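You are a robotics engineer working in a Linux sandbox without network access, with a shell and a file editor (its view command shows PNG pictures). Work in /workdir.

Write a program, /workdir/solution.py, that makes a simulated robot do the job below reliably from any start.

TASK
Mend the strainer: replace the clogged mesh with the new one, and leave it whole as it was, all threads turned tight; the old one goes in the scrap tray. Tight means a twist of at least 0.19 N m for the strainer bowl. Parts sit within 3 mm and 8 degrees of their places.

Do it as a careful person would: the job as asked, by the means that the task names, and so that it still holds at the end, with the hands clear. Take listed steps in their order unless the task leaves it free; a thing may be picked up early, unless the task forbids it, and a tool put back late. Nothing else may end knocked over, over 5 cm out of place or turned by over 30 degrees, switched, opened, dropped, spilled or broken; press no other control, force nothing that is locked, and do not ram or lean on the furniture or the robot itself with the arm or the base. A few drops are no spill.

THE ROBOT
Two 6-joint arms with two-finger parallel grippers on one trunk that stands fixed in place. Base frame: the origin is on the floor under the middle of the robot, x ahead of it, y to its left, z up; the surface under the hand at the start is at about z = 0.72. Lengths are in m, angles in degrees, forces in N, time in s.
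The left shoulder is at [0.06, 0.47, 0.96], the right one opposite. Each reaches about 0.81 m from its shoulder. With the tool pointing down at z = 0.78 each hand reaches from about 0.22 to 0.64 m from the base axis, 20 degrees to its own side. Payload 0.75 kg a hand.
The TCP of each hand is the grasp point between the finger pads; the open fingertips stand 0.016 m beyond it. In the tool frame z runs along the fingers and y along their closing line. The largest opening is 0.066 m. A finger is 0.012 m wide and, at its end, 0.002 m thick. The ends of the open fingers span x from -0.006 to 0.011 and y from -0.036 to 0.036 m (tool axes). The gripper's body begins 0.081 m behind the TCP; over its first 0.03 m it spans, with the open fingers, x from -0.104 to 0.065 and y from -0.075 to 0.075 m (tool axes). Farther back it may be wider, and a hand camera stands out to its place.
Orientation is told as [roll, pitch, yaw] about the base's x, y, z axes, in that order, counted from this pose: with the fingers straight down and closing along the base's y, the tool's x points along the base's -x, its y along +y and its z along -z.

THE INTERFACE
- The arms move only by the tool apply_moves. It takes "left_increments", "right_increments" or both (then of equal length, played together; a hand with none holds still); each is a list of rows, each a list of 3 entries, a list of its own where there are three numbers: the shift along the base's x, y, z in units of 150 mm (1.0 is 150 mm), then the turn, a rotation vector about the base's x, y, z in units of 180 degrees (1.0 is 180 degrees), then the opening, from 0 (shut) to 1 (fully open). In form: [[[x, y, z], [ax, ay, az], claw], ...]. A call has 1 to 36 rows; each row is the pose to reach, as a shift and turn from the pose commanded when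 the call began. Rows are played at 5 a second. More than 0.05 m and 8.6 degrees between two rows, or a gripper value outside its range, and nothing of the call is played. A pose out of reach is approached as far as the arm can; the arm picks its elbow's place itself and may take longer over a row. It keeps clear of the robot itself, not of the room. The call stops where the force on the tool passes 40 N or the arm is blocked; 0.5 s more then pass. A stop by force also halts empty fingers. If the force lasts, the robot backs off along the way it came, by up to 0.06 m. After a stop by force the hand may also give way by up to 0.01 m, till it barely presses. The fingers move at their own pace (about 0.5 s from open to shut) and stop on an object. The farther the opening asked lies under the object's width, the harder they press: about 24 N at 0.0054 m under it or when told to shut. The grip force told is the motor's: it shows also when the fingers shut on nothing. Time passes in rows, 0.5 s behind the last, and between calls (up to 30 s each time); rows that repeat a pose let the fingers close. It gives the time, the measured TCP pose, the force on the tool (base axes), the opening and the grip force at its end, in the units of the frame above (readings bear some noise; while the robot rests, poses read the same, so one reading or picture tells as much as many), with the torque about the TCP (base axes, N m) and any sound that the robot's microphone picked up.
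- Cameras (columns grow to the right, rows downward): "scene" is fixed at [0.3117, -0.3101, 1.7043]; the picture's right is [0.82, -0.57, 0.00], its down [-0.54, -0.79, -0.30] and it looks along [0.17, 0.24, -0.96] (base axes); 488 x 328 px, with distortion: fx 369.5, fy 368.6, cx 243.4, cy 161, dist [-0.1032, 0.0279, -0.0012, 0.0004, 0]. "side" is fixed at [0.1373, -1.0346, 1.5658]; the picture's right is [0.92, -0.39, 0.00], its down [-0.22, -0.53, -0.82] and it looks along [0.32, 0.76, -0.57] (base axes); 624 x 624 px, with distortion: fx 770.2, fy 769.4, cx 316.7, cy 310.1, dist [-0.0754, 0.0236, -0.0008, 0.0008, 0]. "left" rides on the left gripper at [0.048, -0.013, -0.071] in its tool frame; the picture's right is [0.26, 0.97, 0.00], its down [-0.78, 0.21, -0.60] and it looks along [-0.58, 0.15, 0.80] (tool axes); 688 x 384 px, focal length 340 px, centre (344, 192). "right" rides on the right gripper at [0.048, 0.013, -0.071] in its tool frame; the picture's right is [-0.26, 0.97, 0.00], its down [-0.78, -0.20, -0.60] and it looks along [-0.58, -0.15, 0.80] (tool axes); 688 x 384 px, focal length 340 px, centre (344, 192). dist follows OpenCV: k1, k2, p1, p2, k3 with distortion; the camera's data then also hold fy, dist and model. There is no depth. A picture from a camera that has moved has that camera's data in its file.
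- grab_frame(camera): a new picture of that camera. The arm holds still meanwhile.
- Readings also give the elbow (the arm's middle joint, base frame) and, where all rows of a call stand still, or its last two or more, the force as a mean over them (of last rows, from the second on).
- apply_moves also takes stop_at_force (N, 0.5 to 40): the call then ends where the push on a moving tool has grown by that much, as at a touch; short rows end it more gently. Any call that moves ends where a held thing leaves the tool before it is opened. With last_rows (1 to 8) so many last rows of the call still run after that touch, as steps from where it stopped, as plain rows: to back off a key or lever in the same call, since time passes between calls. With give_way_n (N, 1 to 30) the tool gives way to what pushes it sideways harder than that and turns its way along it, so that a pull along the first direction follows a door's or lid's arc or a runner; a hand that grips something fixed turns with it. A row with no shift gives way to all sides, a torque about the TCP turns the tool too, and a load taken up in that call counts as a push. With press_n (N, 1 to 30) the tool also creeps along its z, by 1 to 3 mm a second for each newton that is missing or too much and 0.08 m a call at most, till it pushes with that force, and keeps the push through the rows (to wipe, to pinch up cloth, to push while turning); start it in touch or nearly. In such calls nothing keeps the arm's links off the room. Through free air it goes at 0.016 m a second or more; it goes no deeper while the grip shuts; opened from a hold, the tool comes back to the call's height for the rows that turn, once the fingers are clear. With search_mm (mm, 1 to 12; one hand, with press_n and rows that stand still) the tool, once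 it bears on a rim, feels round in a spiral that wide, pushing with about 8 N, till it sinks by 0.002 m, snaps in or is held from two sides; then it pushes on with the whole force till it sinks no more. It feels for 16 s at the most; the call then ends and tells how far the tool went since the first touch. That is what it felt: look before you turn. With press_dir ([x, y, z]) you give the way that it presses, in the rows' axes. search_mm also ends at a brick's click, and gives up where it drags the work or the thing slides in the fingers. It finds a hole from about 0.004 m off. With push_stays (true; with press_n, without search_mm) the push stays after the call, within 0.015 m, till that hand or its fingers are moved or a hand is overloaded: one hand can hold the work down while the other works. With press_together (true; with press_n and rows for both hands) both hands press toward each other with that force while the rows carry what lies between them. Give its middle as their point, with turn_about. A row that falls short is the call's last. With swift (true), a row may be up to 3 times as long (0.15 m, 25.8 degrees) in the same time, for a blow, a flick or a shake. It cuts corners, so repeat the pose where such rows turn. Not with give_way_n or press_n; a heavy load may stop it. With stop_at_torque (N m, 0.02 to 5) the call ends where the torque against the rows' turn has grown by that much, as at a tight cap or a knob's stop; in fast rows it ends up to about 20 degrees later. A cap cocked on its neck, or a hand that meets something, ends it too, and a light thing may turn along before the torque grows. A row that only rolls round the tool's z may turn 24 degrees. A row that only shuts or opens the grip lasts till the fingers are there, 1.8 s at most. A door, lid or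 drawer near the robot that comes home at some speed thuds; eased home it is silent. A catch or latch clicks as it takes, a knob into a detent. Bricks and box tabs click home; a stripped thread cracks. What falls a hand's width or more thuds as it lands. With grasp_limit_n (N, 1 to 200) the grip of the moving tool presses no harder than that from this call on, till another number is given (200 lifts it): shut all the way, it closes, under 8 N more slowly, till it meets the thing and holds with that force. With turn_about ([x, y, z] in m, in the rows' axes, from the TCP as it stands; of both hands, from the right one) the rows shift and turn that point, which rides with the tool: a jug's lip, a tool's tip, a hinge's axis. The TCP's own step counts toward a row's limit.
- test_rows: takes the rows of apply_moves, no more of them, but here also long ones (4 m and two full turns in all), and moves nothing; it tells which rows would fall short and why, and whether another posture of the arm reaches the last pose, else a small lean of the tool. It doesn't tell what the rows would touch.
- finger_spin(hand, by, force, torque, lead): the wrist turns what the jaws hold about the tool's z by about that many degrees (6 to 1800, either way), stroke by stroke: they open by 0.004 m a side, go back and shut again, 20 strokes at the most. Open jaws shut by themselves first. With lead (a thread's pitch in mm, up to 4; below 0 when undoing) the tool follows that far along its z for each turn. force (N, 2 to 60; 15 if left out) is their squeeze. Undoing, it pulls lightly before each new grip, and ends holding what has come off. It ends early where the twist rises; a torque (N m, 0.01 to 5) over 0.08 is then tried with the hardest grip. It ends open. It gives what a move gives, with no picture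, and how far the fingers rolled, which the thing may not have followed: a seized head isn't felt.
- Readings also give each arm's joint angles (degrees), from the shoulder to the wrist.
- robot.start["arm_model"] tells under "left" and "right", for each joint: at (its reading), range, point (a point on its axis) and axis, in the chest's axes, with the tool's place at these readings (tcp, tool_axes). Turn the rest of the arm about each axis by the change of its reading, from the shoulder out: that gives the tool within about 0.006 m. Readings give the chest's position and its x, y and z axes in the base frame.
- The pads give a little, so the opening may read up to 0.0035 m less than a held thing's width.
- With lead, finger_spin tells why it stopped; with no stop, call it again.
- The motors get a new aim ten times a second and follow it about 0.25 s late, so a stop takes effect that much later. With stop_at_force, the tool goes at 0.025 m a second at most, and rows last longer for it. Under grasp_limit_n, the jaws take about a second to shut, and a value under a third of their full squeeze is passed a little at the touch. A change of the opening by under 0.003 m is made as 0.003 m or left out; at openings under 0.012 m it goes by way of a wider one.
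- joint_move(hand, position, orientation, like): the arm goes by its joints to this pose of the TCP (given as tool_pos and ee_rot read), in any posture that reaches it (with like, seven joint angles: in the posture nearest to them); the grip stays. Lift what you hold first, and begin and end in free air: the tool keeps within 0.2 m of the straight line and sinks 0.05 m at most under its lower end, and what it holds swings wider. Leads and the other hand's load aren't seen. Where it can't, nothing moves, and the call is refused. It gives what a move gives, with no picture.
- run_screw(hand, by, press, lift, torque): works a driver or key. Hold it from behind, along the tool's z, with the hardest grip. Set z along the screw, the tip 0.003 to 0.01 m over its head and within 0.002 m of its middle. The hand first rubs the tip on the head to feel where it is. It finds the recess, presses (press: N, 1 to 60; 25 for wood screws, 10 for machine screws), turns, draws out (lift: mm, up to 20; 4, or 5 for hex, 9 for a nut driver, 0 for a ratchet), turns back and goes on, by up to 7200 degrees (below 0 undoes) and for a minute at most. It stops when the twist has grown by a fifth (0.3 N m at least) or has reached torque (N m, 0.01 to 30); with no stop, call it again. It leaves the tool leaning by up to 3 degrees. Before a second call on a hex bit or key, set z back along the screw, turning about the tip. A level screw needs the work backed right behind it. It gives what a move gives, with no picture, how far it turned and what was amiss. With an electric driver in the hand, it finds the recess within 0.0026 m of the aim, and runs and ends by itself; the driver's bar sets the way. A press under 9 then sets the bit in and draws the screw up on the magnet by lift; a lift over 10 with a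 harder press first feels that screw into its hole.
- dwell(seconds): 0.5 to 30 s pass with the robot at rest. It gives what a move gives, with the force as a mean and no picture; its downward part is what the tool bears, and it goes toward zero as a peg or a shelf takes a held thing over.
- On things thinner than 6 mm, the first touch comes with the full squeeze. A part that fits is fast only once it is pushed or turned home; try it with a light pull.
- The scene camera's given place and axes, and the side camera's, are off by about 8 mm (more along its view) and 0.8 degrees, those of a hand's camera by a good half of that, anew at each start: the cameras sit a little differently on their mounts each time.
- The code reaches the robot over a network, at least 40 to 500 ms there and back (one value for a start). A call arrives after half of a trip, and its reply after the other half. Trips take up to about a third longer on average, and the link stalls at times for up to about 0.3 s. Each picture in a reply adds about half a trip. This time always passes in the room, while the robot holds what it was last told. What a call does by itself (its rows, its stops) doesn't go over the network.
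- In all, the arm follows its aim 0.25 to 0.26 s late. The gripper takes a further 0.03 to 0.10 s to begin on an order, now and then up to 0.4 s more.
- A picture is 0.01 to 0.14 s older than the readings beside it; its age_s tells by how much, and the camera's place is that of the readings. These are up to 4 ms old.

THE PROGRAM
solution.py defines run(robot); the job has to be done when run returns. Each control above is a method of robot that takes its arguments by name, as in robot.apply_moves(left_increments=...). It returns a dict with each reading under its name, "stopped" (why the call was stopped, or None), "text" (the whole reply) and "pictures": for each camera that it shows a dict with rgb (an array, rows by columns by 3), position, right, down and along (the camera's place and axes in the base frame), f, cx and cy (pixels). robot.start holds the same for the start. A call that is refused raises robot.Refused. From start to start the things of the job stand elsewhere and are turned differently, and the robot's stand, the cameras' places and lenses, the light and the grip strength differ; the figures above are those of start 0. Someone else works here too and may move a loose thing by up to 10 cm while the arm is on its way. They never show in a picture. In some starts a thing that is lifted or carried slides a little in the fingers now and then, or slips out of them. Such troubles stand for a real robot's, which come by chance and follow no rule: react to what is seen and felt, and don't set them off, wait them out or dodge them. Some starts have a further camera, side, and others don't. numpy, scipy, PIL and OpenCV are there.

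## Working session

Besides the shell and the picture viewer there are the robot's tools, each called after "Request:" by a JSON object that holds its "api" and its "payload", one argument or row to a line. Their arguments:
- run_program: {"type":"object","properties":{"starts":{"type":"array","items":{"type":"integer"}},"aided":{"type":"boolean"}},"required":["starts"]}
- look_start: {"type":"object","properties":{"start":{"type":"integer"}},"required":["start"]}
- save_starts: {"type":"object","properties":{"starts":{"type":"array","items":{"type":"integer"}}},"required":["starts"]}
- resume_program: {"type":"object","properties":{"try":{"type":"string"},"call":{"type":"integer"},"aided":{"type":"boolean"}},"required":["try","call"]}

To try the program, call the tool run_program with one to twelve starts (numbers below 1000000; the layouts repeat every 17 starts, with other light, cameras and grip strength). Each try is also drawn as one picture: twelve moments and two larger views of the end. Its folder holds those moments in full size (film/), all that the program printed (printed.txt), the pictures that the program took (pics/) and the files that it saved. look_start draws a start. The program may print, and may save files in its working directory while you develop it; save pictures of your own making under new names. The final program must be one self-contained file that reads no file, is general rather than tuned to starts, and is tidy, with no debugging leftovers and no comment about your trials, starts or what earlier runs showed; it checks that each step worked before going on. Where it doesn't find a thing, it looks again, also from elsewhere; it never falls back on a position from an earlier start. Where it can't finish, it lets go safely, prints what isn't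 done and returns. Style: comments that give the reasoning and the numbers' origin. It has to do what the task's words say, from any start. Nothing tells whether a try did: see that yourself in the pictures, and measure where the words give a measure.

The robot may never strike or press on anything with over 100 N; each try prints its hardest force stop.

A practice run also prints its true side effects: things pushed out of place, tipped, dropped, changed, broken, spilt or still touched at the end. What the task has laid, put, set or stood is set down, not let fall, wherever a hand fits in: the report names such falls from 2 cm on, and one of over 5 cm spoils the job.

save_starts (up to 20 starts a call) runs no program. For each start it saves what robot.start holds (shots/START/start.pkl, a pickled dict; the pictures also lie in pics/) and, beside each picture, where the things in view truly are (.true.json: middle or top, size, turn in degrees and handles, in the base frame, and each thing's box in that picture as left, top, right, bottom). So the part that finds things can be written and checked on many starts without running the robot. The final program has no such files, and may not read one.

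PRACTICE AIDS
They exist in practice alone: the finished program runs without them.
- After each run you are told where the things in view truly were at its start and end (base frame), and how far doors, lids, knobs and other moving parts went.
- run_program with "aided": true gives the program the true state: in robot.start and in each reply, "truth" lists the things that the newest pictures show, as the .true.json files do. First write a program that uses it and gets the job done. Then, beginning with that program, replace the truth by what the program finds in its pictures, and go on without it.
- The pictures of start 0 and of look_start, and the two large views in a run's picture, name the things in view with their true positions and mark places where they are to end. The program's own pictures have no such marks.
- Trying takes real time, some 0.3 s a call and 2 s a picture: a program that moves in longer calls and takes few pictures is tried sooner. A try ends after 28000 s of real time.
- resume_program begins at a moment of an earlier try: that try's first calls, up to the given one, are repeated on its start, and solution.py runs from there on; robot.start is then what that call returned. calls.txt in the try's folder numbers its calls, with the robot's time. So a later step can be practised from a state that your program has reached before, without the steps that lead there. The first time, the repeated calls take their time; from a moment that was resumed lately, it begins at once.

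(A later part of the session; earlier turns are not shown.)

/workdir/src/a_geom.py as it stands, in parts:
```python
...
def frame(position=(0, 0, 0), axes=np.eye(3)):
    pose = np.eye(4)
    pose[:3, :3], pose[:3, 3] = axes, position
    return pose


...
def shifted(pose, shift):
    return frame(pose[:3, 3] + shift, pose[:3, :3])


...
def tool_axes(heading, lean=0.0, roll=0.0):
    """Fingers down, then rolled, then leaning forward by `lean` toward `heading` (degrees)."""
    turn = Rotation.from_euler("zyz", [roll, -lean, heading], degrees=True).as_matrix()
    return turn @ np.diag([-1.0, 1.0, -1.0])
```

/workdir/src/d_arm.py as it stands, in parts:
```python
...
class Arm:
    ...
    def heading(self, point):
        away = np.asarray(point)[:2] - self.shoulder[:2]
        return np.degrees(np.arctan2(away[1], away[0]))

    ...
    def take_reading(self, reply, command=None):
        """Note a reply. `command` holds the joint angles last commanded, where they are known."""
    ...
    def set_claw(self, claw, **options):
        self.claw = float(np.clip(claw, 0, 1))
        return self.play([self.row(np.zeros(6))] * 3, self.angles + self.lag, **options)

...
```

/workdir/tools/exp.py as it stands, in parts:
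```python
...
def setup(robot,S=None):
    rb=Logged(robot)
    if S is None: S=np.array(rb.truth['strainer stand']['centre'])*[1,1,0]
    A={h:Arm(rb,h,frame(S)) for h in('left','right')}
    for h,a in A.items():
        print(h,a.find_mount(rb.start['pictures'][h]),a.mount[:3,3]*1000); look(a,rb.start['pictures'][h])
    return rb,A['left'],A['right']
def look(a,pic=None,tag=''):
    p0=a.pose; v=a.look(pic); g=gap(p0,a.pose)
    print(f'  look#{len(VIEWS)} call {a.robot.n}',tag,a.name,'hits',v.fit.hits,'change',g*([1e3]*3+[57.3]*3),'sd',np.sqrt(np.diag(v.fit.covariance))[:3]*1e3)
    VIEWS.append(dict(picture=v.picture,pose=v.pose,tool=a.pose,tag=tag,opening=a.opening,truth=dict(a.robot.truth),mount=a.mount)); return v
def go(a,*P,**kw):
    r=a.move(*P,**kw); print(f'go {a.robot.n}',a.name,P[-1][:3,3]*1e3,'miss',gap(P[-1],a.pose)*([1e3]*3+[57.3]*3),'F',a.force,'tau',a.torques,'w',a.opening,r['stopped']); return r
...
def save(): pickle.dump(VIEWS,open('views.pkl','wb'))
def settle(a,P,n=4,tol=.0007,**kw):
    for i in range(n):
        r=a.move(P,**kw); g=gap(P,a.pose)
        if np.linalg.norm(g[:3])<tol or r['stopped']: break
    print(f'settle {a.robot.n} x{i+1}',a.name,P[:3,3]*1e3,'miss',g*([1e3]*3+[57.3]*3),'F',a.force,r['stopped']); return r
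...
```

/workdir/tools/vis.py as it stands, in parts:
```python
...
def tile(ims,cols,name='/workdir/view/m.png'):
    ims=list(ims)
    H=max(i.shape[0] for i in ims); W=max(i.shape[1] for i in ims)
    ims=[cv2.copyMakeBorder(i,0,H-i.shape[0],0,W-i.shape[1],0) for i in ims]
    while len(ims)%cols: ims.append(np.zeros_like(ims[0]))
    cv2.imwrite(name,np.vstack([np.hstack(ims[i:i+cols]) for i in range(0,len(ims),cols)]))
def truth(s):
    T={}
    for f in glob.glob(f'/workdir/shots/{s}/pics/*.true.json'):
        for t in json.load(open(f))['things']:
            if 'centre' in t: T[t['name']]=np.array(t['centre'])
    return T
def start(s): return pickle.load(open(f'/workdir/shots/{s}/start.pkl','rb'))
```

```bash
cd /workdir; cut -c1-260 runs/010_start3/printed.txt | head -48
```

```text
left True [ 48.66 -14.41 -77.36]
  look#0 call 0  left hits 110 change [-0.69  5.02 -0.03 -0.48  2.1   0.64] sd [0.88 1.18 0.58]
right True [ 48.81  14.17 -65.7 ]
  look#1 call 0  right hits 134 change [-2.1   0.1   0.18  3.17 -0.21  0.51] sd [1.03 1.4  0.55]
go 1 left [ -61.79  321.62 1014.27] miss [-0.63 -0.17  8.04 -0.82 -0.34 -0.21] F [ 7.16 -7.14  2.59] tau [-0.06 -1.6   1.02] w 0.0661 None
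go 2 right [-30. -30. 960.] miss [ 0.75 -0.7  -2.19  0.21  0.38 -0.12] F [-6.38 -6.57 -2.47] tau [ 0.11  0.67 -1.29] w 0.0661 None
  look#2 call 3  right hits 214 change [ 2.72  1.53  0.15 -0.22 -0.01 -0.16] sd [0.47 0.41 0.45]
go 4 right [  0.   0. 910.] miss [-2.   -2.43 -2.45 -0.3   0.03  0.31] F [-6.58 -6.97 -0.05] tau [ 0.16  1.38 -0.78] w 0.0661 None
  look#3 call 5  right hits 143 change [ 1.19 -0.03  0.12 -0.05 -0.   -0.08] sd [0.4  0.34 0.31]
settle 9 x4 right [  0.   0. 900.] miss [-1.22  0.96  0.57  0.08  0.32  0.31] F [-1.11 -1.18 -4.22] None
go 10 right [  0.   0. 860.] miss [-4.   -2.12 -3.61 -0.6   0.91  0.26] F [1.55 1.81 2.92] tau [-0.1   1.22  1.09] w 0.0661 None
  look#4 call 11  right hits 123 change [ 1.29  0.31 -0.06 -0.04  0.01 -0.05] sd [0.27 0.27 0.24]
settle 16 x4 right [  0.   0. 860.] miss [ 1.64  1.48  2.4   0.36 -0.46  0.1 ] F [ 7.94  8.56 -1.6 ] None
grip 17 t 28.9 pos [ -2.08   2.8  862.52] z [  0.04   0.38 -57.3 ] roll 151 F [ 3.78  7.18 -0.45] M [-0.35, -0.06, -0.05] w 0.0475 30.1 ["right joints allow a turn about the tool's z of: [20.0, -320.0]"]
turned 19 t 39.1 pos [  1.6    2.33 865.25] z [  0.27  -2.11 -57.26] roll -148 F [-1.83 -0.44 12.44] M [-0.17, 0.33, -0.09] w 0.0479 30.2 ["right joints allow a turn about the tool's z of: [320.0, -20.0]"]
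  look#5 call 22  right hits 131 change [ 0.05  0.74  0.49 -0.03 -0.13 -0.06] sd [0.41 0.32 0.33]
   T [('strainer bowl', [0.0, 0.0, 832.0], -152.0, 0), ('strainer stand', [0.0, 0.0, 765.0], -90.0, 0)]
settle 27 x4 right [  0.    0.  861.7] miss [ 2.02 19.57 -0.5   1.2  -1.15  1.55] F [ 5.71 12.1  -2.06] None
grip 28 t 60.2 pos [ -3.85  23.28 863.55] z [  0.66   1.45 -57.28] roll 151 F [-1.49 10.55 -0.41] M [0.2, -0.08, -0.24] w 0.0407 30.1 ["right joints allow a turn about the tool's z of: [20.0, -320.0]"]
turned 29 t 64.4 pos [ -4.86   6.97 878.05] z [ -2.7    1.72 -57.21] roll 39 F [-2.   0.4  2.9] M [0.17, -0.35, -0.18] w 0.0 22.2 ["right joints allow a turn about the tool's z of: [130.0, -210.0]", 'stopped in row 16 (right hand): the held thing left the tool
  look#6 call 33  right hits 79 change [ 1.61 -0.81  0.17 -0.31  0.23  0.01] sd [1.81 0.92 0.43]
   T [('strainer bowl', [0.0, 0.0, 834.0], 155.0, 0), ('strainer stand', [0.0, 0.0, 765.0], -90.0, 0)]
settle 39 x4 right [  0.    0.  863.4] miss [ 28.23 -14.05  20.55   2.05  -2.35  -3.45] F [ 9.12 -8.75 10.96] None
grip 40 t 90.8 pos [ 21.56  -5.97 883.77] z [  2.31   2.35 -57.21] roll 154 F [ 3.24 -7.36  2.01] M [-0.17, 0.04, 0.04] w 0.0 22.7 ["right joints allow a turn about the tool's z of: [20.0, -320.0]"]
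turned 42 t 101.2 pos [ 19.4    6.28 886.29] z [  5.03  -1.05 -57.07] roll -144 F [13.01 10.25  4.96] M [-0.17, 0.07, 0.01] w 0.0 22.3 ["right joints allow a turn about the tool's z of: [320.0, -30.0]"]
  look#7 call 45  right hits 81 change [ 1.25 -1.42 -0.18 -0.02 -0.17 -0.04] sd [1.02 0.48 0.58]
   T [('strainer bowl', [0.0, 0.0, 835.0], -90.0, 0), ('strainer stand', [0.0, 0.0, 765.0], -88.0, 0)]
settle 50 x4 right [  0.    0.  865.1] miss [ 4.65 17.13 10.12  1.58 -1.95  1.57] F [ 5.22 11.04 -0.92] None
grip 51 t 123.9 pos [ -0.89  19.88 876.14] z [  1.31   1.68 -57.26] roll 151 F [-0.66 10.27 -0.01] M [0.06, -0.25, -0.08] w 0.0475 30.0 ["right joints allow a turn about the tool's z of: [20.0, -320.0]"]
turned 53 t 134.0 pos [  3.95   9.13 878.5 ] z [  1.81  -1.9  -57.24] roll -148 F [ 8.52 12.1   1.15] M [0.23, 0.06, -0.04] w 0.0467 27.9 ["right joints allow a turn about the tool's z of: [320.0, -20.0]"]
  look#8 call 55  right hits 63 change [ 0.69  0.24  0.14  0.06 -0.04 -0.04] sd [0.7  0.62 0.5 ]
   T [('strainer bowl', [0.0, 0.0, 836.0], -163.0, 0), ('strainer stand', [0.0, 0.0, 765.0], -80.0, 0)]
go 56 right [  0.    0.  871.8] miss [14.87 18.65  4.52  1.19 -2.13  0.38] F [-0.58 -2.03  7.54] tau [0.52 4.07 1.99] w 0.0456 None
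  look#9 call 57  right hits 53 change [ 0.6   0.45  0.15  0.04 -0.06  0.01] sd [0.96 0.78 0.87]
   T [('strainer bowl', [0.0, 0.0, 836.0], -165.0, 0), ('strainer stand', [0.0, 0.0, 765.0], -74.0, 0), ('mesh plug', [0.0, 0.0, 852.0], -76.0, 0), ('clogged mesh', [0.0, 0.0, 815.0], -77.0, 0)]
go 58 right [  0.    0.  881.8] miss [12.01 20.63 -3.91  2.32 -1.91  0.47] F [ 10.94  13.35 -12.05] tau [-0.81 -8.12 -1.84] w 0.0441 None
  look#10 call 59  right hits 50 change [ 0.77  0.21 -0.01  0.01 -0.06 -0.05] sd [0.99 0.84 0.93]
   T [('strainer bowl', [0.0, 0.0, 836.0], -162.0, 0), ('strainer stand', [0.0, 0.0, 765.0], -70.0, 0), ('mesh plug', [0.0, 1.0, 853.0], -73.0, 0), ('clogged mesh', [0.0, 1.0, 815.0], -74.0, 0)]
go 60 right [  0.    0.  906.8] miss [ -1.9    8.11 -28.2   -1.65   1.91   1.01] F [ 11.08  15.18 -16.78] tau [ -1.39 -10.72  -3.09] w 0.0441 None
  look#11 call 61  right hits 59 change [ 0.78  0.87 -0.09  0.02 -0.03 -0.05] sd [0.97 0.66 0.71]
   T [('strainer bowl', [0.0, 0.0, 836.0], -162.0, 0), ('strainer stand', [0.0, 0.0, 765.0], -61.0, 0), ('mesh plug', [0.0, 0.0, 853.0], -63.0, 0), ('clogged mesh', [0.0, 0.0, 815.0], -64.0, 0)]
go 62 right [  0.    0.  936.8] miss [ -0.47   2.99 -10.3   -1.11   1.06  -0.15] F [ 0.88  2.22 -6.24] tau [-0.48 -3.5  -1.71] w 0.0 stopped in row 14 (right hand): the held thing left the tool; the commanded pose is now the measured one
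  look#12 call 63  right hits 55 change [ 0.56  0.36 -0.02  0.06  0.    0.03] sd [0.94 0.74 0.79]
   T [('strainer bowl', [0.0, 0.0, 836.0], -156.0, 0), ('strainer stand', [0.0, 0.0, 765.0], -58.0, 0), ('mesh plug', [1.0, 0.0, 852.0], -59.0, 0), ('clogged mesh', [0.0, 0.0, 815.0], -59.0, 0)]
go 64 right [  0.    0.  956.8] miss [ -6.26  -3.87 -24.7   -2.47   2.41   0.38] F [ 0.01  0.12 -4.31] tau [-0.04 -2.18 -1.27] w 0.0 None
  look#13 call 65  right hits 58 change [1.07 0.17 0.34 0.04 0.02 0.01] sd [0.96 0.84 0.74]
   T [('strainer bowl', [0.0, 0.0, 836.0], -156.0, 0), ('strainer stand', [0.0, 0.0, 765.0], -58.0, 0), ('mesh plug', [1.0, 0.0, 852.0], -59.0, 0), ('clogged mesh', [0.0, 0.0, 815.0], -59.0, 0)]
```

View /workdir/runs/010_start3/film.png

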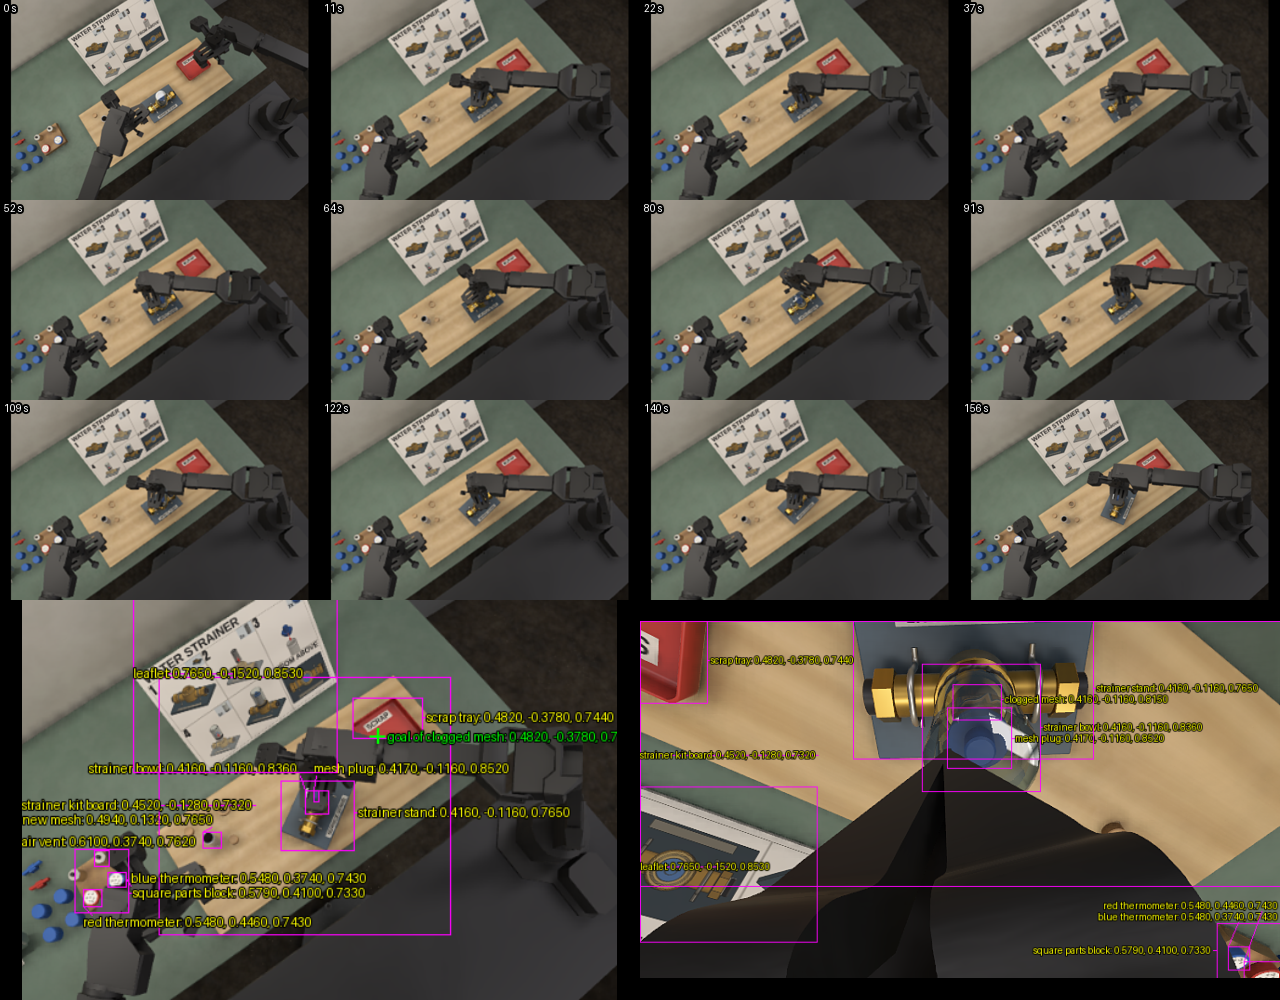

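```bash
cd /workdir; ls runs/010_start3/pics | grep png | tr '\n' ' '; python3 - <<'EOF'
import sys; sys.path.insert(0,'tools')
from vis import *
V=pickle.load(open('runs/010_start3/views.pkl','rb'))
ims=[V[i]['picture']['rgb'][:,:,::-1] for i in (4,5)]
for f in ('04_52s','05_64s'):
    im=cv2.imread(f'runs/010_start3/film/{f}.png'); print(im.shape); h,w=im.shape[:2]
    ims.append(cv2.resize(im[int(h*.25):int(h*.7),int(w*.3):int(w*.84)],(688,384),interpolation=cv2.INTER_CUBIC))
tile(ims,2)
EOF
```

```text
000_left.png 000_right.png 000_scene.png 000_side.png 004_right.png 006_right.png 014_right.png 029_right.png 044_right.png 061_right.png 075_right.png 077_right.png 079_right.png 082_right.png 084_right.png 086_right.png (400, 640, 3)
(400, 640, 3)
```

View /workdir/view/m.png

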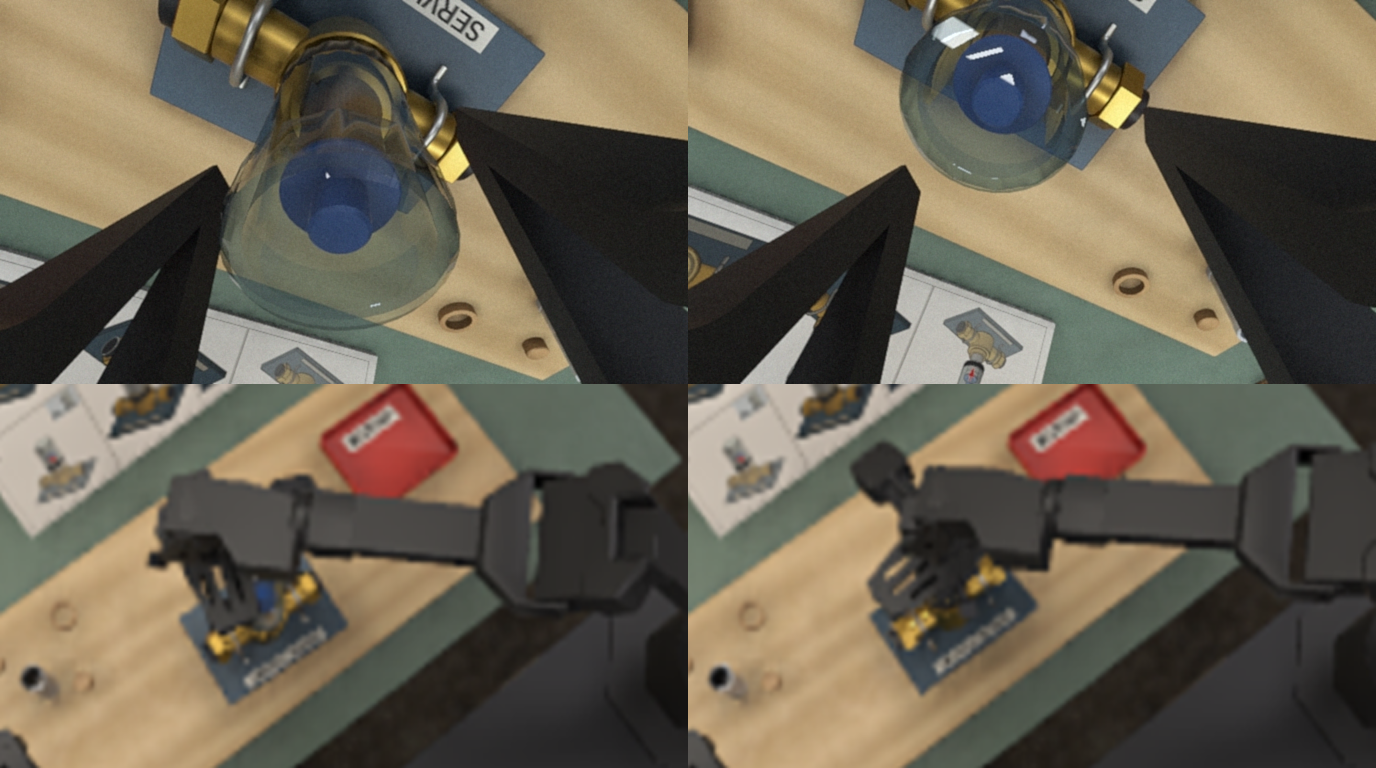

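```bash
cd /workdir; cat > tools/devlog.py <<'EOF'
import pickle, numpy as np, time
np.set_printoptions(precision=2,suppress=True,linewidth=200)
LOG=[]
class Logged:
    def __init__(s,robot): s.r=robot; s.start=robot.start; s.Refused=robot.Refused; s.n=0; s.truth={}; s.note(robot.start)
    def note(s,r):
        for t in r.get('truth',[]) or []:
            if 'centre' in t: s.truth[t['name']]=t
    def __getattr__(s,k):
        f=getattr(s.r,k)
        def g(**kw):
            r=f(**kw); s.n+=1; s.note(r); LOG.append((k,kw,{a:b for a,b in r.items() if a!='pictures'})); return r
        return g
    def tr(s,*names):
        return {n:(s.truth[n]['centre'],s.truth[n]['yaw'],s.truth[n]['tilt']) for n in names}
EOF
sed -i "s/^def save():.*/def save(): pickle.dump(VIEWS,open('views.pkl','wb')); pickle.dump(LOG,open('log.pkl','wb'))/" tools/exp.py
cat > solution.py <<'EOF'
import sys; sys.path.insert(0,'/workdir/tools')
from exp import *
def run(robot):
  try:
    rb,L,R=setup(robot)
    go(L,shifted(L.pose,[0,.15,.03]))
    H=R.heading([0,0]); ax=tool_axes(H)
    go(R,frame([-.03,-.03,.96],ax)); look(R)
    go(R,frame([0,0,.91],ax)); look(R)
    settle(R,frame([0,0,.90],ax))
    go(R,frame([0,0,.86],ax),pace=.01); look(R)
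    settle(R,frame([0,0,.86],ax))
    r=R.set_claw(0); p0=R.pose; q0=R.angles; tot=np.zeros(6)
    def step(d,n=2):
        nonlocal tot
        d=np.r_[d,np.zeros(6-len(d))]*([1e-3]*3+[np.pi/180]*3); tot=tot+d
        r=R.take_reading(rb.apply_moves(right_increments=[R.row(d*k/n) for k in range(1,n+1)]+[R.row(d)]*3))
        print('cmd',tot*([1e3]*3+[57.3]*3),'moved',gap(p0,R.pose)*([1e3]*3+[57.3]*3),'F',R.force,'M',r['right_moment'],'tau',R.torques,r['stopped'] or '')
    step([0,0,0])
    for d in (-4,-4,-4,-4,4,4,4,4,4,4,4,4,4,4,-12,-12): step([0,0,d])
    c,s=np.cos(np.radians(H)),np.sin(np.radians(H))
    for d in (3,3,-3,-3,-3,-3,6): step([d*c,d*s,0])
    for d in (3,3,-3,-3,-3,-3,6): step([-d*s,d*c,0])
    for d in (1,1,1,1,1,1,4,10): step([0,0,0,0,0,d])
  finally: save()
EOF
```

```text
(no output)
```

Request:
{"api": "run_program", "payload": {
  "starts": [3],
  "aided": true
}}

```text
start 3: the program ran to its end; ended at 92 s after 55 calls; force stops 0; side effects: strainer bowl is still touched; picture: runs/011_start3/film.png
truly, at the start (base frame, m): new mesh middle [0.495, 0.131, 0.765], turned -26.0 degrees; mesh plug middle [0.413, -0.13, 0.852], turned -90.0 degrees; strainer bowl middle [0.413, -0.13, 0.831], turned -90.0 degrees; clogged mesh middle [0.413, -0.13, 0.815], turned -90.0 degrees; scrap tray top [0.483, -0.38, 0.736], turned -90.0 degrees; strainer stand middle [0.413, -0.13, 0.765], turned -90.0 degrees; scrap tray middle [0.483, -0.38, 0.744], turned -90.0 degrees; strainer kit board middle [0.453, -0.13, 0.732], turned -90.0 degrees
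truly, at the end (base frame, m): new mesh middle [0.495, 0.131, 0.765], turned -26.0 degrees; mesh plug middle [0.411, -0.133, 0.852], turned -91.0 degrees; strainer bowl middle [0.411, -0.133, 0.831], turned -72.0 degrees; clogged mesh middle [0.411, -0.133, 0.815], turned -91.0 degrees; scrap tray top [0.483, -0.38, 0.736], turned -90.0 degrees; strainer stand middle [0.411, -0.133, 0.765], turned -91.0 degrees; strainer kit board middle [0.453, -0.13, 0.732], turned -90.0 degrees; scrap tray middle [0.483, -0.38, 0.744], turned -90.0 degrees; leaflet middle [0.765, -0.152, 0.853], turned -88.0 degrees; blue thermometer middle [0.548, 0.374, 0.743], turned -90.0 degrees; air vent middle [0.61, 0.374, 0.762], turned -90.0 degrees; red thermometer middle [0.548, 0.446, 0.743], turned -90.0 degrees; square parts block middle [0.579, 0.41, 0.733], turned -90.0 degrees
 -2.47  1.02] 
cmd [-4.32 -4.16  0.    0.    0.    0.  ] moved [-0.98 -1.34  0.62  0.33 -0.53  0.26] F [13.39 13.03 -3.96] M [-0.23, 0.16, -0.01] tau [ 0.08 -3.78  1.12] 
cmd [0. 0. 0. 0. 0. 0.] moved [-1.9  -2.21  0.68  0.06 -0.23  0.27] F [ -5.79  -5.98 -16.28] M [0.28, -0.35, 0.05] tau [ 0.08 -7.19 -5.47] 
cmd [-2.08  2.16  0.    0.    0.    0.  ] moved [-1.91 -2.11  0.78 -0.01 -0.15  0.18] F [ -5.68  -7.35 -16.12] M [0.39, -0.22, 0.1] tau [ 0.6  -7.03 -5.53] 
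cmd [-4.16  4.32  0.    0.    0.    0.  ] moved [-2.54 -2.3   0.55 -0.22 -0.05 -0.21] F [ -4.88  -8.99 -14.21] M [0.45, -0.05, 0.08] tau [ 1.45 -6.04 -5.07] 
cmd [-2.08  2.16  0.    0.    0.    0.  ] moved [-2.54 -2.3   0.54 -0.29  0.02 -0.2 ] F [ -5.82  -8.23 -14.04] M [0.42, -0.09, 0.1] tau [ 0.86 -5.95 -5.04] 
cmd [0. 0. 0. 0. 0. 0.] moved [-2.44 -2.3   0.54 -0.29  0.02 -0.2 ] F [ -5.19  -5.09 -11.57] M [0.14, -0.2, -0.03] tau [-0.02 -4.99 -4.05] 
cmd [ 2.08 -2.16  0.    0.    0.    0.  ] moved [-2.33 -2.39  0.55 -0.22  0.09 -0.2 ] F [ -7.78  -5.03 -12.12] M [-0.12, -0.39, -0.09] tau [-0.94 -5.09 -4.41] 
cmd [ 4.16 -4.32  0.    0.    0.    0.  ] moved [-2.13 -2.49  0.55 -0.21  0.09 -0.2 ] F [-6.14 -1.27 -9.61] M [-0.31, -0.4, -0.14] tau [-1.69 -4.22 -3.27] 
cmd [0. 0. 0. 0. 0. 0.] moved [-2.23 -2.39  0.45 -0.28  0.16 -0.2 ] F [ -4.57  -3.76 -10.1 ] M [0.01, -0.38, -0.04] tau [-0.27 -4.41 -3.48] 
cmd [0. 0. 0. 0. 0. 1.] moved [-2.23 -2.39  0.45 -0.28  0.16 -0.1 ] F [-2.98 -2.71 -8.11] M [-0.04, -0.25, -0.2] tau [-0.09 -3.61 -2.71] 
cmd [0. 0. 0. 0. 0. 2.] moved [-2.23 -2.38  0.45 -0.28  0.13  0.4 ] F [-3.48 -1.45 -8.45] M [-0.19, -0.17, -0.37] tau [-0.7  -3.83 -2.74] 
cmd [0. 0. 0. 0. 0. 3.] moved [-2.23 -2.36  0.44 -0.27  0.08  1.4 ] F [-3.15 -1.06 -7.48] M [-0.15, -0.15, -0.37] tau [-0.72 -3.4  -2.41] 
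cmd [0. 0. 0. 0. 0. 4.] moved [-2.23 -2.33  0.45 -0.25  0.17  2.5 ] F [-3.02 -1.57 -7.74] M [-0.24, -0.21, -0.35] tau [-0.5  -3.5  -2.52] 
cmd [0. 0. 0. 0. 0. 5.] moved [-2.13 -2.32  0.45 -0.24  0.12  3.6 ] F [-3.07 -1.38 -7.6 ] M [-0.25, -0.23, -0.36] tau [-0.58 -3.44 -2.47] 
cmd [0. 0. 0. 0. 0. 6.] moved [-2.14 -2.3   0.44 -0.3   0.15  4.51] F [-1.92 -1.1  -7.24] M [-0.29, -0.21, -0.41] tau [-0.28 -3.36 -2.25] 
cmd [ 0.  0.  0.  0.  0. 10.] moved [-2.01 -2.11  0.38 -0.06  0.15  8.7 ] F [-3.05 -1.34 -5.56] M [-0.35, -0.51, -0.29] tau [-0.59 -2.44 -1.9 ] 
cmd [ 0.  0.  0.  0.  0. 20.] moved [-1.9  -1.91  0.54  0.38  0.12 19.28] F [1.84 2.9  0.67] M [-0.62, -0.23, -0.15] tau [-0.38  0.    0.58]
```

```bash
cd /workdir; d=$(ls -d runs/* | tail -1); grep -E "^(cmd|settle)" $d/printed.txt | sed 's/  */ /g' | cut -c1-220
```

```text
settle 9 x4 right [ 0. 0. 900.] miss [-0.12 0.77 0.48 -0.01 -0.01 0. ] F [-6.2 -6. -1.71] None
settle 15 x4 right [ 0. 0. 860.] miss [-0.16 -0.1 -1.66 -0.04 0.33 0.05] F [ 5.02 5.1 -1.76] None
cmd [0. 0. 0. 0. 0. 0.] moved [ 0.01 -0.01 0.01 0.07 -0.07 -0.01] F [ 6.66 7.38 -0.15] M [-0.32, 0.19, 0.02] tau [-0.28 -1.04 1.11] 
cmd [ 0. 0. -4. 0. 0. 0.] moved [ 0.11 -0.01 0.01 0.14 -0.15 0.09] F [2.31 3.31 0.31] M [-0.05, -0.03, -0.01] tau [-0.36 -0.23 0.55] 
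cmd [ 0. 0. -8. 0. 0. 0.] moved [ 0.12 0.08 -0.08 0.2 -0.23 0.08] F [3.48 3.46 2.97] M [-0.28, 0.37, -0.03] tau [-0. 0.99 1.39] 
cmd [ 0. 0. -12. 0. 0. 0.] moved [ 0.34 0.07 -0.06 0.34 -0.37 0.07] F [1.5 1.75 8.52] M [-0.38, 0.41, -0.03] tau [-0.09 3.99 2.62] 
cmd [ 0. 0. -16. 0. 0. 0.] moved [ 0.36 0.14 -0.13 0.61 -0.67 0.04] F [ 0.66 0.97 11.09] M [-0.37, 0.36, 0.0] tau [-0.11 5.35 3.19] 
cmd [ 0. 0. -12. 0. 0. 0.] moved [ 0.26 0.13 -0.04 0.6 -0.81 0.04] F [-1.51 -1.13 4.35] M [-0.05, -0.03, 0.0] tau [-0.13 2.32 0.98] 
cmd [ 0. 0. -8. 0. 0. 0.] moved [ 0.05 0.14 0.05 0.53 -0.73 0.04] F [-5.29 -4.6 -0.52] M [0.24, -0.25, 0.02] tau [-0.23 0.43 -0.97] 
cmd [ 0. 0. -4. 0. 0. 0.] moved [-0.17 0.25 0.24 0.47 -0.66 0.05] F [-4.3 -4. -6.87] M [0.33, -0.32, 0.05] tau [-0.1 -2.81 -2.59] 
cmd [0. 0. 0. 0. 0. 0.] moved [-1.3 -0.62 0.5 0.13 -0.29 0.08] F [-4.75 -4.64 -9.63] M [0.29, -0.32, 0.02] tau [-0.03 -4.1 -3.44] 
cmd [0. 0. 4. 0. 0. 0.] moved [-2.75 -2.57 0.33 -0.41 0.29 0.11] F [ -8. -7.09 -13.05] M [0.22, -0.31, 0.03] tau [-0.3 -5.4 -4.85] 
cmd [0. 0. 8. 0. 0. 0.] moved [-4.08 -3.74 0.48 -0.75 0.66 0.13] F [ -7.47 -7.42 -15.29] M [0.24, -0.27, 0.04] tau [ 0. -6.52 -5.46] 
cmd [ 0. 0. 12. 0. 0. 0.] moved [-5.03 -4.8 1.13 -1.16 1.11 0.07] F [ -8.01 -8.06 -16.35] M [0.13, -0.19, 0.01] tau [ 0.04 -6.96 -5.84] 
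cmd [ 0. 0. 16. 0. 0. 0.] moved [-5.36 -4.78 2.71 -1.36 1.33 0.1 ] F [ -8.43 -7.96 -22.13] M [0.07, -0.19, 0.03] tau [-0.14 -9.8 -7.46] 
cmd [ 0. 0. 20. 0. 0. 0.] moved [-5.29 -5.36 4.29 -1.56 1.55 0.12] F [ -7.57 -7.04 -24. ] M [0.14, -0.2, 0.01] tau [ -0.16 -10.85 -7.84] 
cmd [ 0. 0. 24. 0. 0. 0.] moved [-5.34 -5.05 6.46 -1.76 1.64 0.15] F [ -6.82 -6.54 -23.96] M [0.11, -0.24, 0.01] tau [ -0.08 -10.92 -7.73] 
cmd [ 0. 0. 12. 0. 0. 0.] moved [-2.44 -2.32 4.98 -0.88 0.82 0.09] F [ 1.9 2.11 -19.11] M [-0.18, 0.11, 0.02] tau [-0.08 -9.78 -5. ] 
cmd [0. 0. 0. 0. 0. 0.] moved [-0.93 -1.08 0.46 -0.28 0.15 0.11] F [ 2.54 1.98 -9.98] M [-0.13, 0.34, 0.01] tau [ 0.19 -5.26 -2.39] 
cmd [2.16 2.08 0. 0. 0. 0. ] moved [-0.94 -1.08 0.56 -0.28 0.15 0.12] F [ -7.97 -7.41 -12.61] M [0.15, -0.13, 0.04] tau [-0.17 -5.18 -4.75] 
cmd [4.32 4.16 0. 0. 0. 0. ] moved [-0.66 -0.86 0.53 -0.54 0.44 0.14] F [-13.7 -14.08 -11.76] M [0.27, -0.17, 0.09] tau [ 0.18 -3.92 -5.51] 
cmd [2.16 2.08 0. 0. 0. 0. ] moved [-0.56 -0.85 0.42 -0.61 0.51 0.25] F [-3.03 -3.19 -5.87] M [-0.08, 0.19, 0.04] tau [ 0.07 -2.49 -2.13] 
cmd [0. 0. 0. 0. 0. 0.] moved [-0.64 -0.98 0.45 -0.34 0.22 0.22] F [5.64 5.56 0.01] M [-0.32, 0.29, 0.03] tau [ 0.01 -0.77 0.92] 
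cmd [-2.16 -2.08 0. 0. 0. 0. ] moved [-0.8 -1.21 0.49 0.06 -0.23 0.18] F [ 9.85 9.91 -2.23] M [-0.3, 0.21, 0.04] tau [-0.05 -2.47 1.02] 
cmd [-4.32 -4.16 0. 0. 0. 0. ] moved [-0.98 -1.34 0.62 0.33 -0.53 0.26] F [13.39 13.03 -3.96] M [-0.23, 0.16, -0.01] tau [ 0.08 -3.78 1.12] 
cmd [0. 0. 0. 0. 0. 0.] moved [-1.9 -2.21 0.68 0.06 -0.23 0.27] F [ -5.79 -5.98 -16.28] M [0.28, -0.35, 0.05] tau [ 0.08 -7.19 -5.47] 
cmd [-2.08 2.16 0. 0. 0. 0. ] moved [-1.91 -2.11 0.78 -0.01 -0.15 0.18] F [ -5.68 -7.35 -16.12] M [0.39, -0.22, 0.1] tau [ 0.6 -7.03 -5.53] 
cmd [-4.16 4.32 0. 0. 0. 0. ] moved [-2.54 -2.3 0.55 -0.22 -0.05 -0.21] F [ -4.88 -8.99 -14.21] M [0.45, -0.05, 0.08] tau [ 1.45 -6.04 -5.07] 
cmd [-2.08 2.16 0. 0. 0. 0. ] moved [-2.54 -2.3 0.54 -0.29 0.02 -0.2 ] F [ -5.82 -8.23 -14.04] M [0.42, -0.09, 0.1] tau [ 0.86 -5.95 -5.04] 
cmd [0. 0. 0. 0. 0. 0.] moved [-2.44 -2.3 0.54 -0.29 0.02 -0.2 ] F [ -5.19 -5.09 -11.57] M [0.14, -0.2, -0.03] tau [-0.02 -4.99 -4.05] 
cmd [ 2.08 -2.16 0. 0. 0. 0. ] moved [-2.33 -2.39 0.55 -0.22 0.09 -0.2 ] F [ -7.78 -5.03 -12.12] M [-0.12, -0.39, -0.09] tau [-0.94 -5.09 -4.41] 
cmd [ 4.16 -4.32 0. 0. 0. 0. ] moved [-2.13 -2.49 0.55 -0.21 0.09 -0.2 ] F [-6.14 -1.27 -9.61] M [-0.31, -0.4, -0.14] tau [-1.69 -4.22 -3.27] 
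cmd [0. 0. 0. 0. 0. 0.] moved [-2.23 -2.39 0.45 -0.28 0.16 -0.2 ] F [ -4.57 -3.76 -10.1 ] M [0.01, -0.38, -0.04] tau [-0.27 -4.41 -3.48] 
cmd [0. 0. 0. 0. 0. 1.] moved [-2.23 -2.39 0.45 -0.28 0.16 -0.1 ] F [-2.98 -2.71 -8.11] M [-0.04, -0.25, -0.2] tau [-0.09 -3.61 -2.71] 
cmd [0. 0. 0. 0. 0. 2.] moved [-2.23 -2.38 0.45 -0.28 0.13 0.4 ] F [-3.48 -1.45 -8.45] M [-0.19, -0.17, -0.37] tau [-0.7 -3.83 -2.74] 
cmd [0. 0. 0. 0. 0. 3.] moved [-2.23 -2.36 0.44 -0.27 0.08 1.4 ] F [-3.15 -1.06 -7.48] M [-0.15, -0.15, -0.37] tau [-0.72 -3.4 -2.41] 
cmd [0. 0. 0. 0. 0. 4.] moved [-2.23 -2.33 0.45 -0.25 0.17 2.5 ] F [-3.02 -1.57 -7.74] M [-0.24, -0.21, -0.35] tau [-0.5 -3.5 -2.52] 
cmd [0. 0. 0. 0. 0. 5.] moved [-2.13 -2.32 0.45 -0.24 0.12 3.6 ] F [-3.07 -1.38 -7.6 ] M [-0.25, -0.23, -0.36] tau [-0.58 -3.44 -2.47] 
cmd [0. 0. 0. 0. 0. 6.] moved [-2.14 -2.3 0.44 -0.3 0.15 4.51] F [-1.92 -1.1 -7.24] M [-0.29, -0.21, -0.41] tau [-0.28 -3.36 -2.25] 
cmd [ 0. 0. 0. 0. 0. 10.] moved [-2.01 -2.11 0.38 -0.06 0.15 8.7 ] F [-3.05 -1.34 -5.56] M [-0.35, -0.51, -0.29] tau [-0.59 -2.44 -1.9 ] 
cmd [ 0. 0. 0. 0. 0. 20.] moved [-1.9 -1.91 0.54 0.38 0.12 19.28] F [1.84 2.9 0.67] M [-0.62, -0.23, -0.15] tau [-0.38 0. 0.58] 
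```

```bash
cd /workdir; cat > solution.py <<'EOF'
import numpy as np
np.set_printoptions(precision=2,suppress=True,linewidth=200)
def run(robot):
    p0=np.array(robot.start['right_tool_pos']); 
    def show(tag,r):
        print('%-6s'%tag,r['time_s'],(np.array(r['right_tool_pos'])-p0)*1e3,r['right_ee_rot'],r['right_joint angles'][1],r['right_joint angles'][3],'F',r['right_contact_force'],r.get('right_mean force'),r['stopped'] or '')
    def step(d,n=1,claw=0): show(str(d),robot.apply_moves(right_increments=[[list(np.array(d)/150.),[0,0,0],claw]]*n))
    def dwell(t): show('dw%g'%t,robot.dwell(seconds=t))
    dwell(1)
    step([0,0,-14])
    for t in (.5,.5,1,2,4,10): dwell(t)
    for i in range(3): step([0,0,0])
    step([0,0,14])
    for t in (.5,.5,1,2,4,10): dwell(t)
    for i in range(3): step([0,0,0])
    step([0,0,-14]); dwell(1); step([0,0,0],4,1); dwell(1); dwell(5)
EOF
```

```text
(no output)
```

Request:
{"api": "resume_program", "payload": {
  "try": "011_start3",
  "call": 16
}}

```text
start 3: the program ran to its end; ended at 90 s after 26 calls; force stops 0; side effects: none; picture: runs/012_start3/film.png
truly, at the start (base frame, m): new mesh middle [0.495, 0.131, 0.765], turned -26.0 degrees; mesh plug middle [0.413, -0.13, 0.852], turned -90.0 degrees; strainer bowl middle [0.413, -0.13, 0.831], turned -90.0 degrees; clogged mesh middle [0.413, -0.13, 0.815], turned -90.0 degrees; scrap tray top [0.483, -0.38, 0.736], turned -90.0 degrees; strainer stand middle [0.413, -0.13, 0.765], turned -90.0 degrees; scrap tray middle [0.483, -0.38, 0.744], turned -90.0 degrees; strainer kit board middle [0.453, -0.13, 0.732], turned -90.0 degrees
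truly, at the end (base frame, m): new mesh middle [0.495, 0.131, 0.765], turned -26.0 degrees; mesh plug middle [0.412, -0.131, 0.852], turned -90.0 degrees; strainer bowl middle [0.412, -0.131, 0.831], turned -90.0 degrees; clogged mesh middle [0.412, -0.131, 0.815], turned -90.0 degrees; scrap tray top [0.483, -0.38, 0.736], turned -90.0 degrees; strainer stand middle [0.412, -0.131, 0.765], turned -90.0 degrees; strainer kit board middle [0.453, -0.13, 0.732], turned -90.0 degrees; scrap tray middle [0.483, -0.38, 0.744], turned -90.0 degrees; leaflet middle [0.765, -0.152, 0.853], turned -88.0 degrees; blue thermometer middle [0.548, 0.374, 0.743], turned -90.0 degrees; air vent middle [0.61, 0.374, 0.762], turned -90.0 degrees; red thermometer middle [0.548, 0.446, 0.743], turned -90.0 degrees; square parts block middle [0.579, 0.41, 0.733], turned -90.0 degrees
.4 78.4 F [5.9, 6.7, 0.2] [6.23, 7.05, -0.1] 
[0, 0, -14] 26.1 [ 0.2  0.1 -0.1] [-2.3, 0.7, 44.3] 34.1 78.9 F [-0.2, 1.0, 10.5] None 
dw0.5  27.3 [ 0.2  0.1 -0.1] [-2.3, 0.6, 44.3] 34.1 79.0 F [-0.8, 0.7, 9.0] [-0.38, 0.34, 9.33] 
dw0.5  28.5 [ 0.2  0.1 -0.1] [-2.3, 0.6, 44.3] 34.1 79.0 F [-0.2, 0.5, 8.2] [-0.57, 0.09, 8.45] 
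dw1    30.3 [ 0.2  0.1 -0.1] [-2.3, 0.6, 44.3] 34.0 79.1 F [-0.2, -0.8, 7.3] [-0.88, 0.08, 8.09] 
dw2    33.1 [ 0.2  0.2 -0.1] [-2.3, 0.5, 44.4] 34.0 79.1 F [-1.6, -0.4, 6.6] [-1.2, -0.23, 6.91] 
dw4    37.8 [ 0.3  0.2 -0.1] [-2.3, 0.4, 44.4] 34.0 79.2 F [-1.7, -0.7, 5.6] [-1.64, -0.62, 5.92] 
dw10   48.5 [0.3 0.3 0. ] [-2.4, 0.2, 44.4] 33.9 79.4 F [-0.5, -0.2, 6.4] [-0.45, 0.05, 6.9] 
[0, 0, 0] 49.5 [0.3 0.3 0. ] [-2.4, 0.2, 44.4] 33.8 79.4 F [-0.4, -0.3, 6.2] [-0.19, -0.19, 5.83] 
[0, 0, 0] 50.5 [0.3 0.3 0. ] [-2.4, 0.2, 44.4] 33.8 79.4 F [-0.5, -1.4, 6.4] [-0.53, -0.47, 5.44] 
[0, 0, 0] 51.4 [0.3 0.3 0. ] [-2.4, 0.2, 44.4] 33.8 79.4 F [-0.3, -0.3, 5.1] [-0.96, -0.33, 5.59] 
[0, 0, 14] 52.4 [-1.5 -1.1  0. ] [-2.4, 0.9, 44.4] 33.9 79.3 F [-4.7, -3.7, -9.8] None 
dw0.5  53.6 [-1.6 -1.2  0. ] [-2.4, 1.0, 44.4] 33.9 79.3 F [-4.4, -4.0, -9.8] [-4.78, -4.05, -9.94] 
dw0.5  54.8 [-1.6 -1.2  0. ] [-2.4, 1.0, 44.4] 33.9 79.2 F [-4.1, -3.4, -10.0] [-4.26, -3.79, -9.27] 
dw1    56.6 [-1.5 -1.2  0. ] [-2.4, 1.1, 44.4] 34.0 79.1 F [-3.6, -2.9, -8.7] [-4.08, -3.23, -8.36] 
dw2    59.4 [-1.5 -1.2  0. ] [-2.4, 1.2, 44.4] 34.0 79.1 F [-2.9, -2.8, -6.4] [-3.67, -2.91, -7.32] 
dw4    64.1 [-1.5 -1.2  0. ] [-2.4, 1.2, 44.4] 34.1 79.0 F [-3.2, -2.5, -5.7] [-2.79, -2.31, -5.81] 
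dw10   74.9 [-1.4 -1.2  0. ] [-2.4, 1.3, 44.5] 34.1 78.9 F [-1.8, -1.7, -2.5] [-2.02, -1.59, -4.37] 
[0, 0, 0] 75.8 [-1.4 -1.2  0. ] [-2.4, 1.3, 44.5] 34.1 78.9 F [-1.2, -0.6, -3.6] [-1.45, -0.96, -3.53] 
[0, 0, 0] 76.7 [-1.4 -1.2  0. ] [-2.4, 1.3, 44.5] 34.1 78.9 F [-1.5, -1.6, -2.9] [-1.36, -0.81, -3.81] 
[0, 0, 0] 77.7 [-1.4 -1.2  0. ] [-2.4, 1.3, 44.5] 34.1 78.8 F [-0.4, -0.9, -3.7] [-1.06, -0.54, -3.43] 
[0, 0, -14] 78.7 [-1.1 -1.1 -0.2] [-2.4, 1.1, 44.5] 34.1 79.0 F [-1.4, -1.0, 11.8] None 
dw1    80.4 [-1.  -1.1 -0.2] [-2.4, 1.1, 44.5] 34.0 79.0 F [-3.1, -0.6, 11.5] [-2.36, -1.68, 11.12] 
[0, 0, 0] 82.2 [ 2.1  1.7 -0.6] [-2.4, -0.2, 44.6] 34.0 79.1 F [2.9, 2.9, 0.8] [2.51, 2.72, 2.51] 
dw1    83.9 [ 1.9  1.5 -0.8] [-2.4, -0.1, 44.6] 34.0 79.2 F [2.7, 2.2, 1.5] [2.4, 2.37, 0.98] 
dw5    89.6 [ 1.8  1.5 -1.5] [-2.5, -0.1, 44.6] 34.0 79.3 F [1.0, 1.9, 1.1] [1.4, 1.51, 0.81]
```

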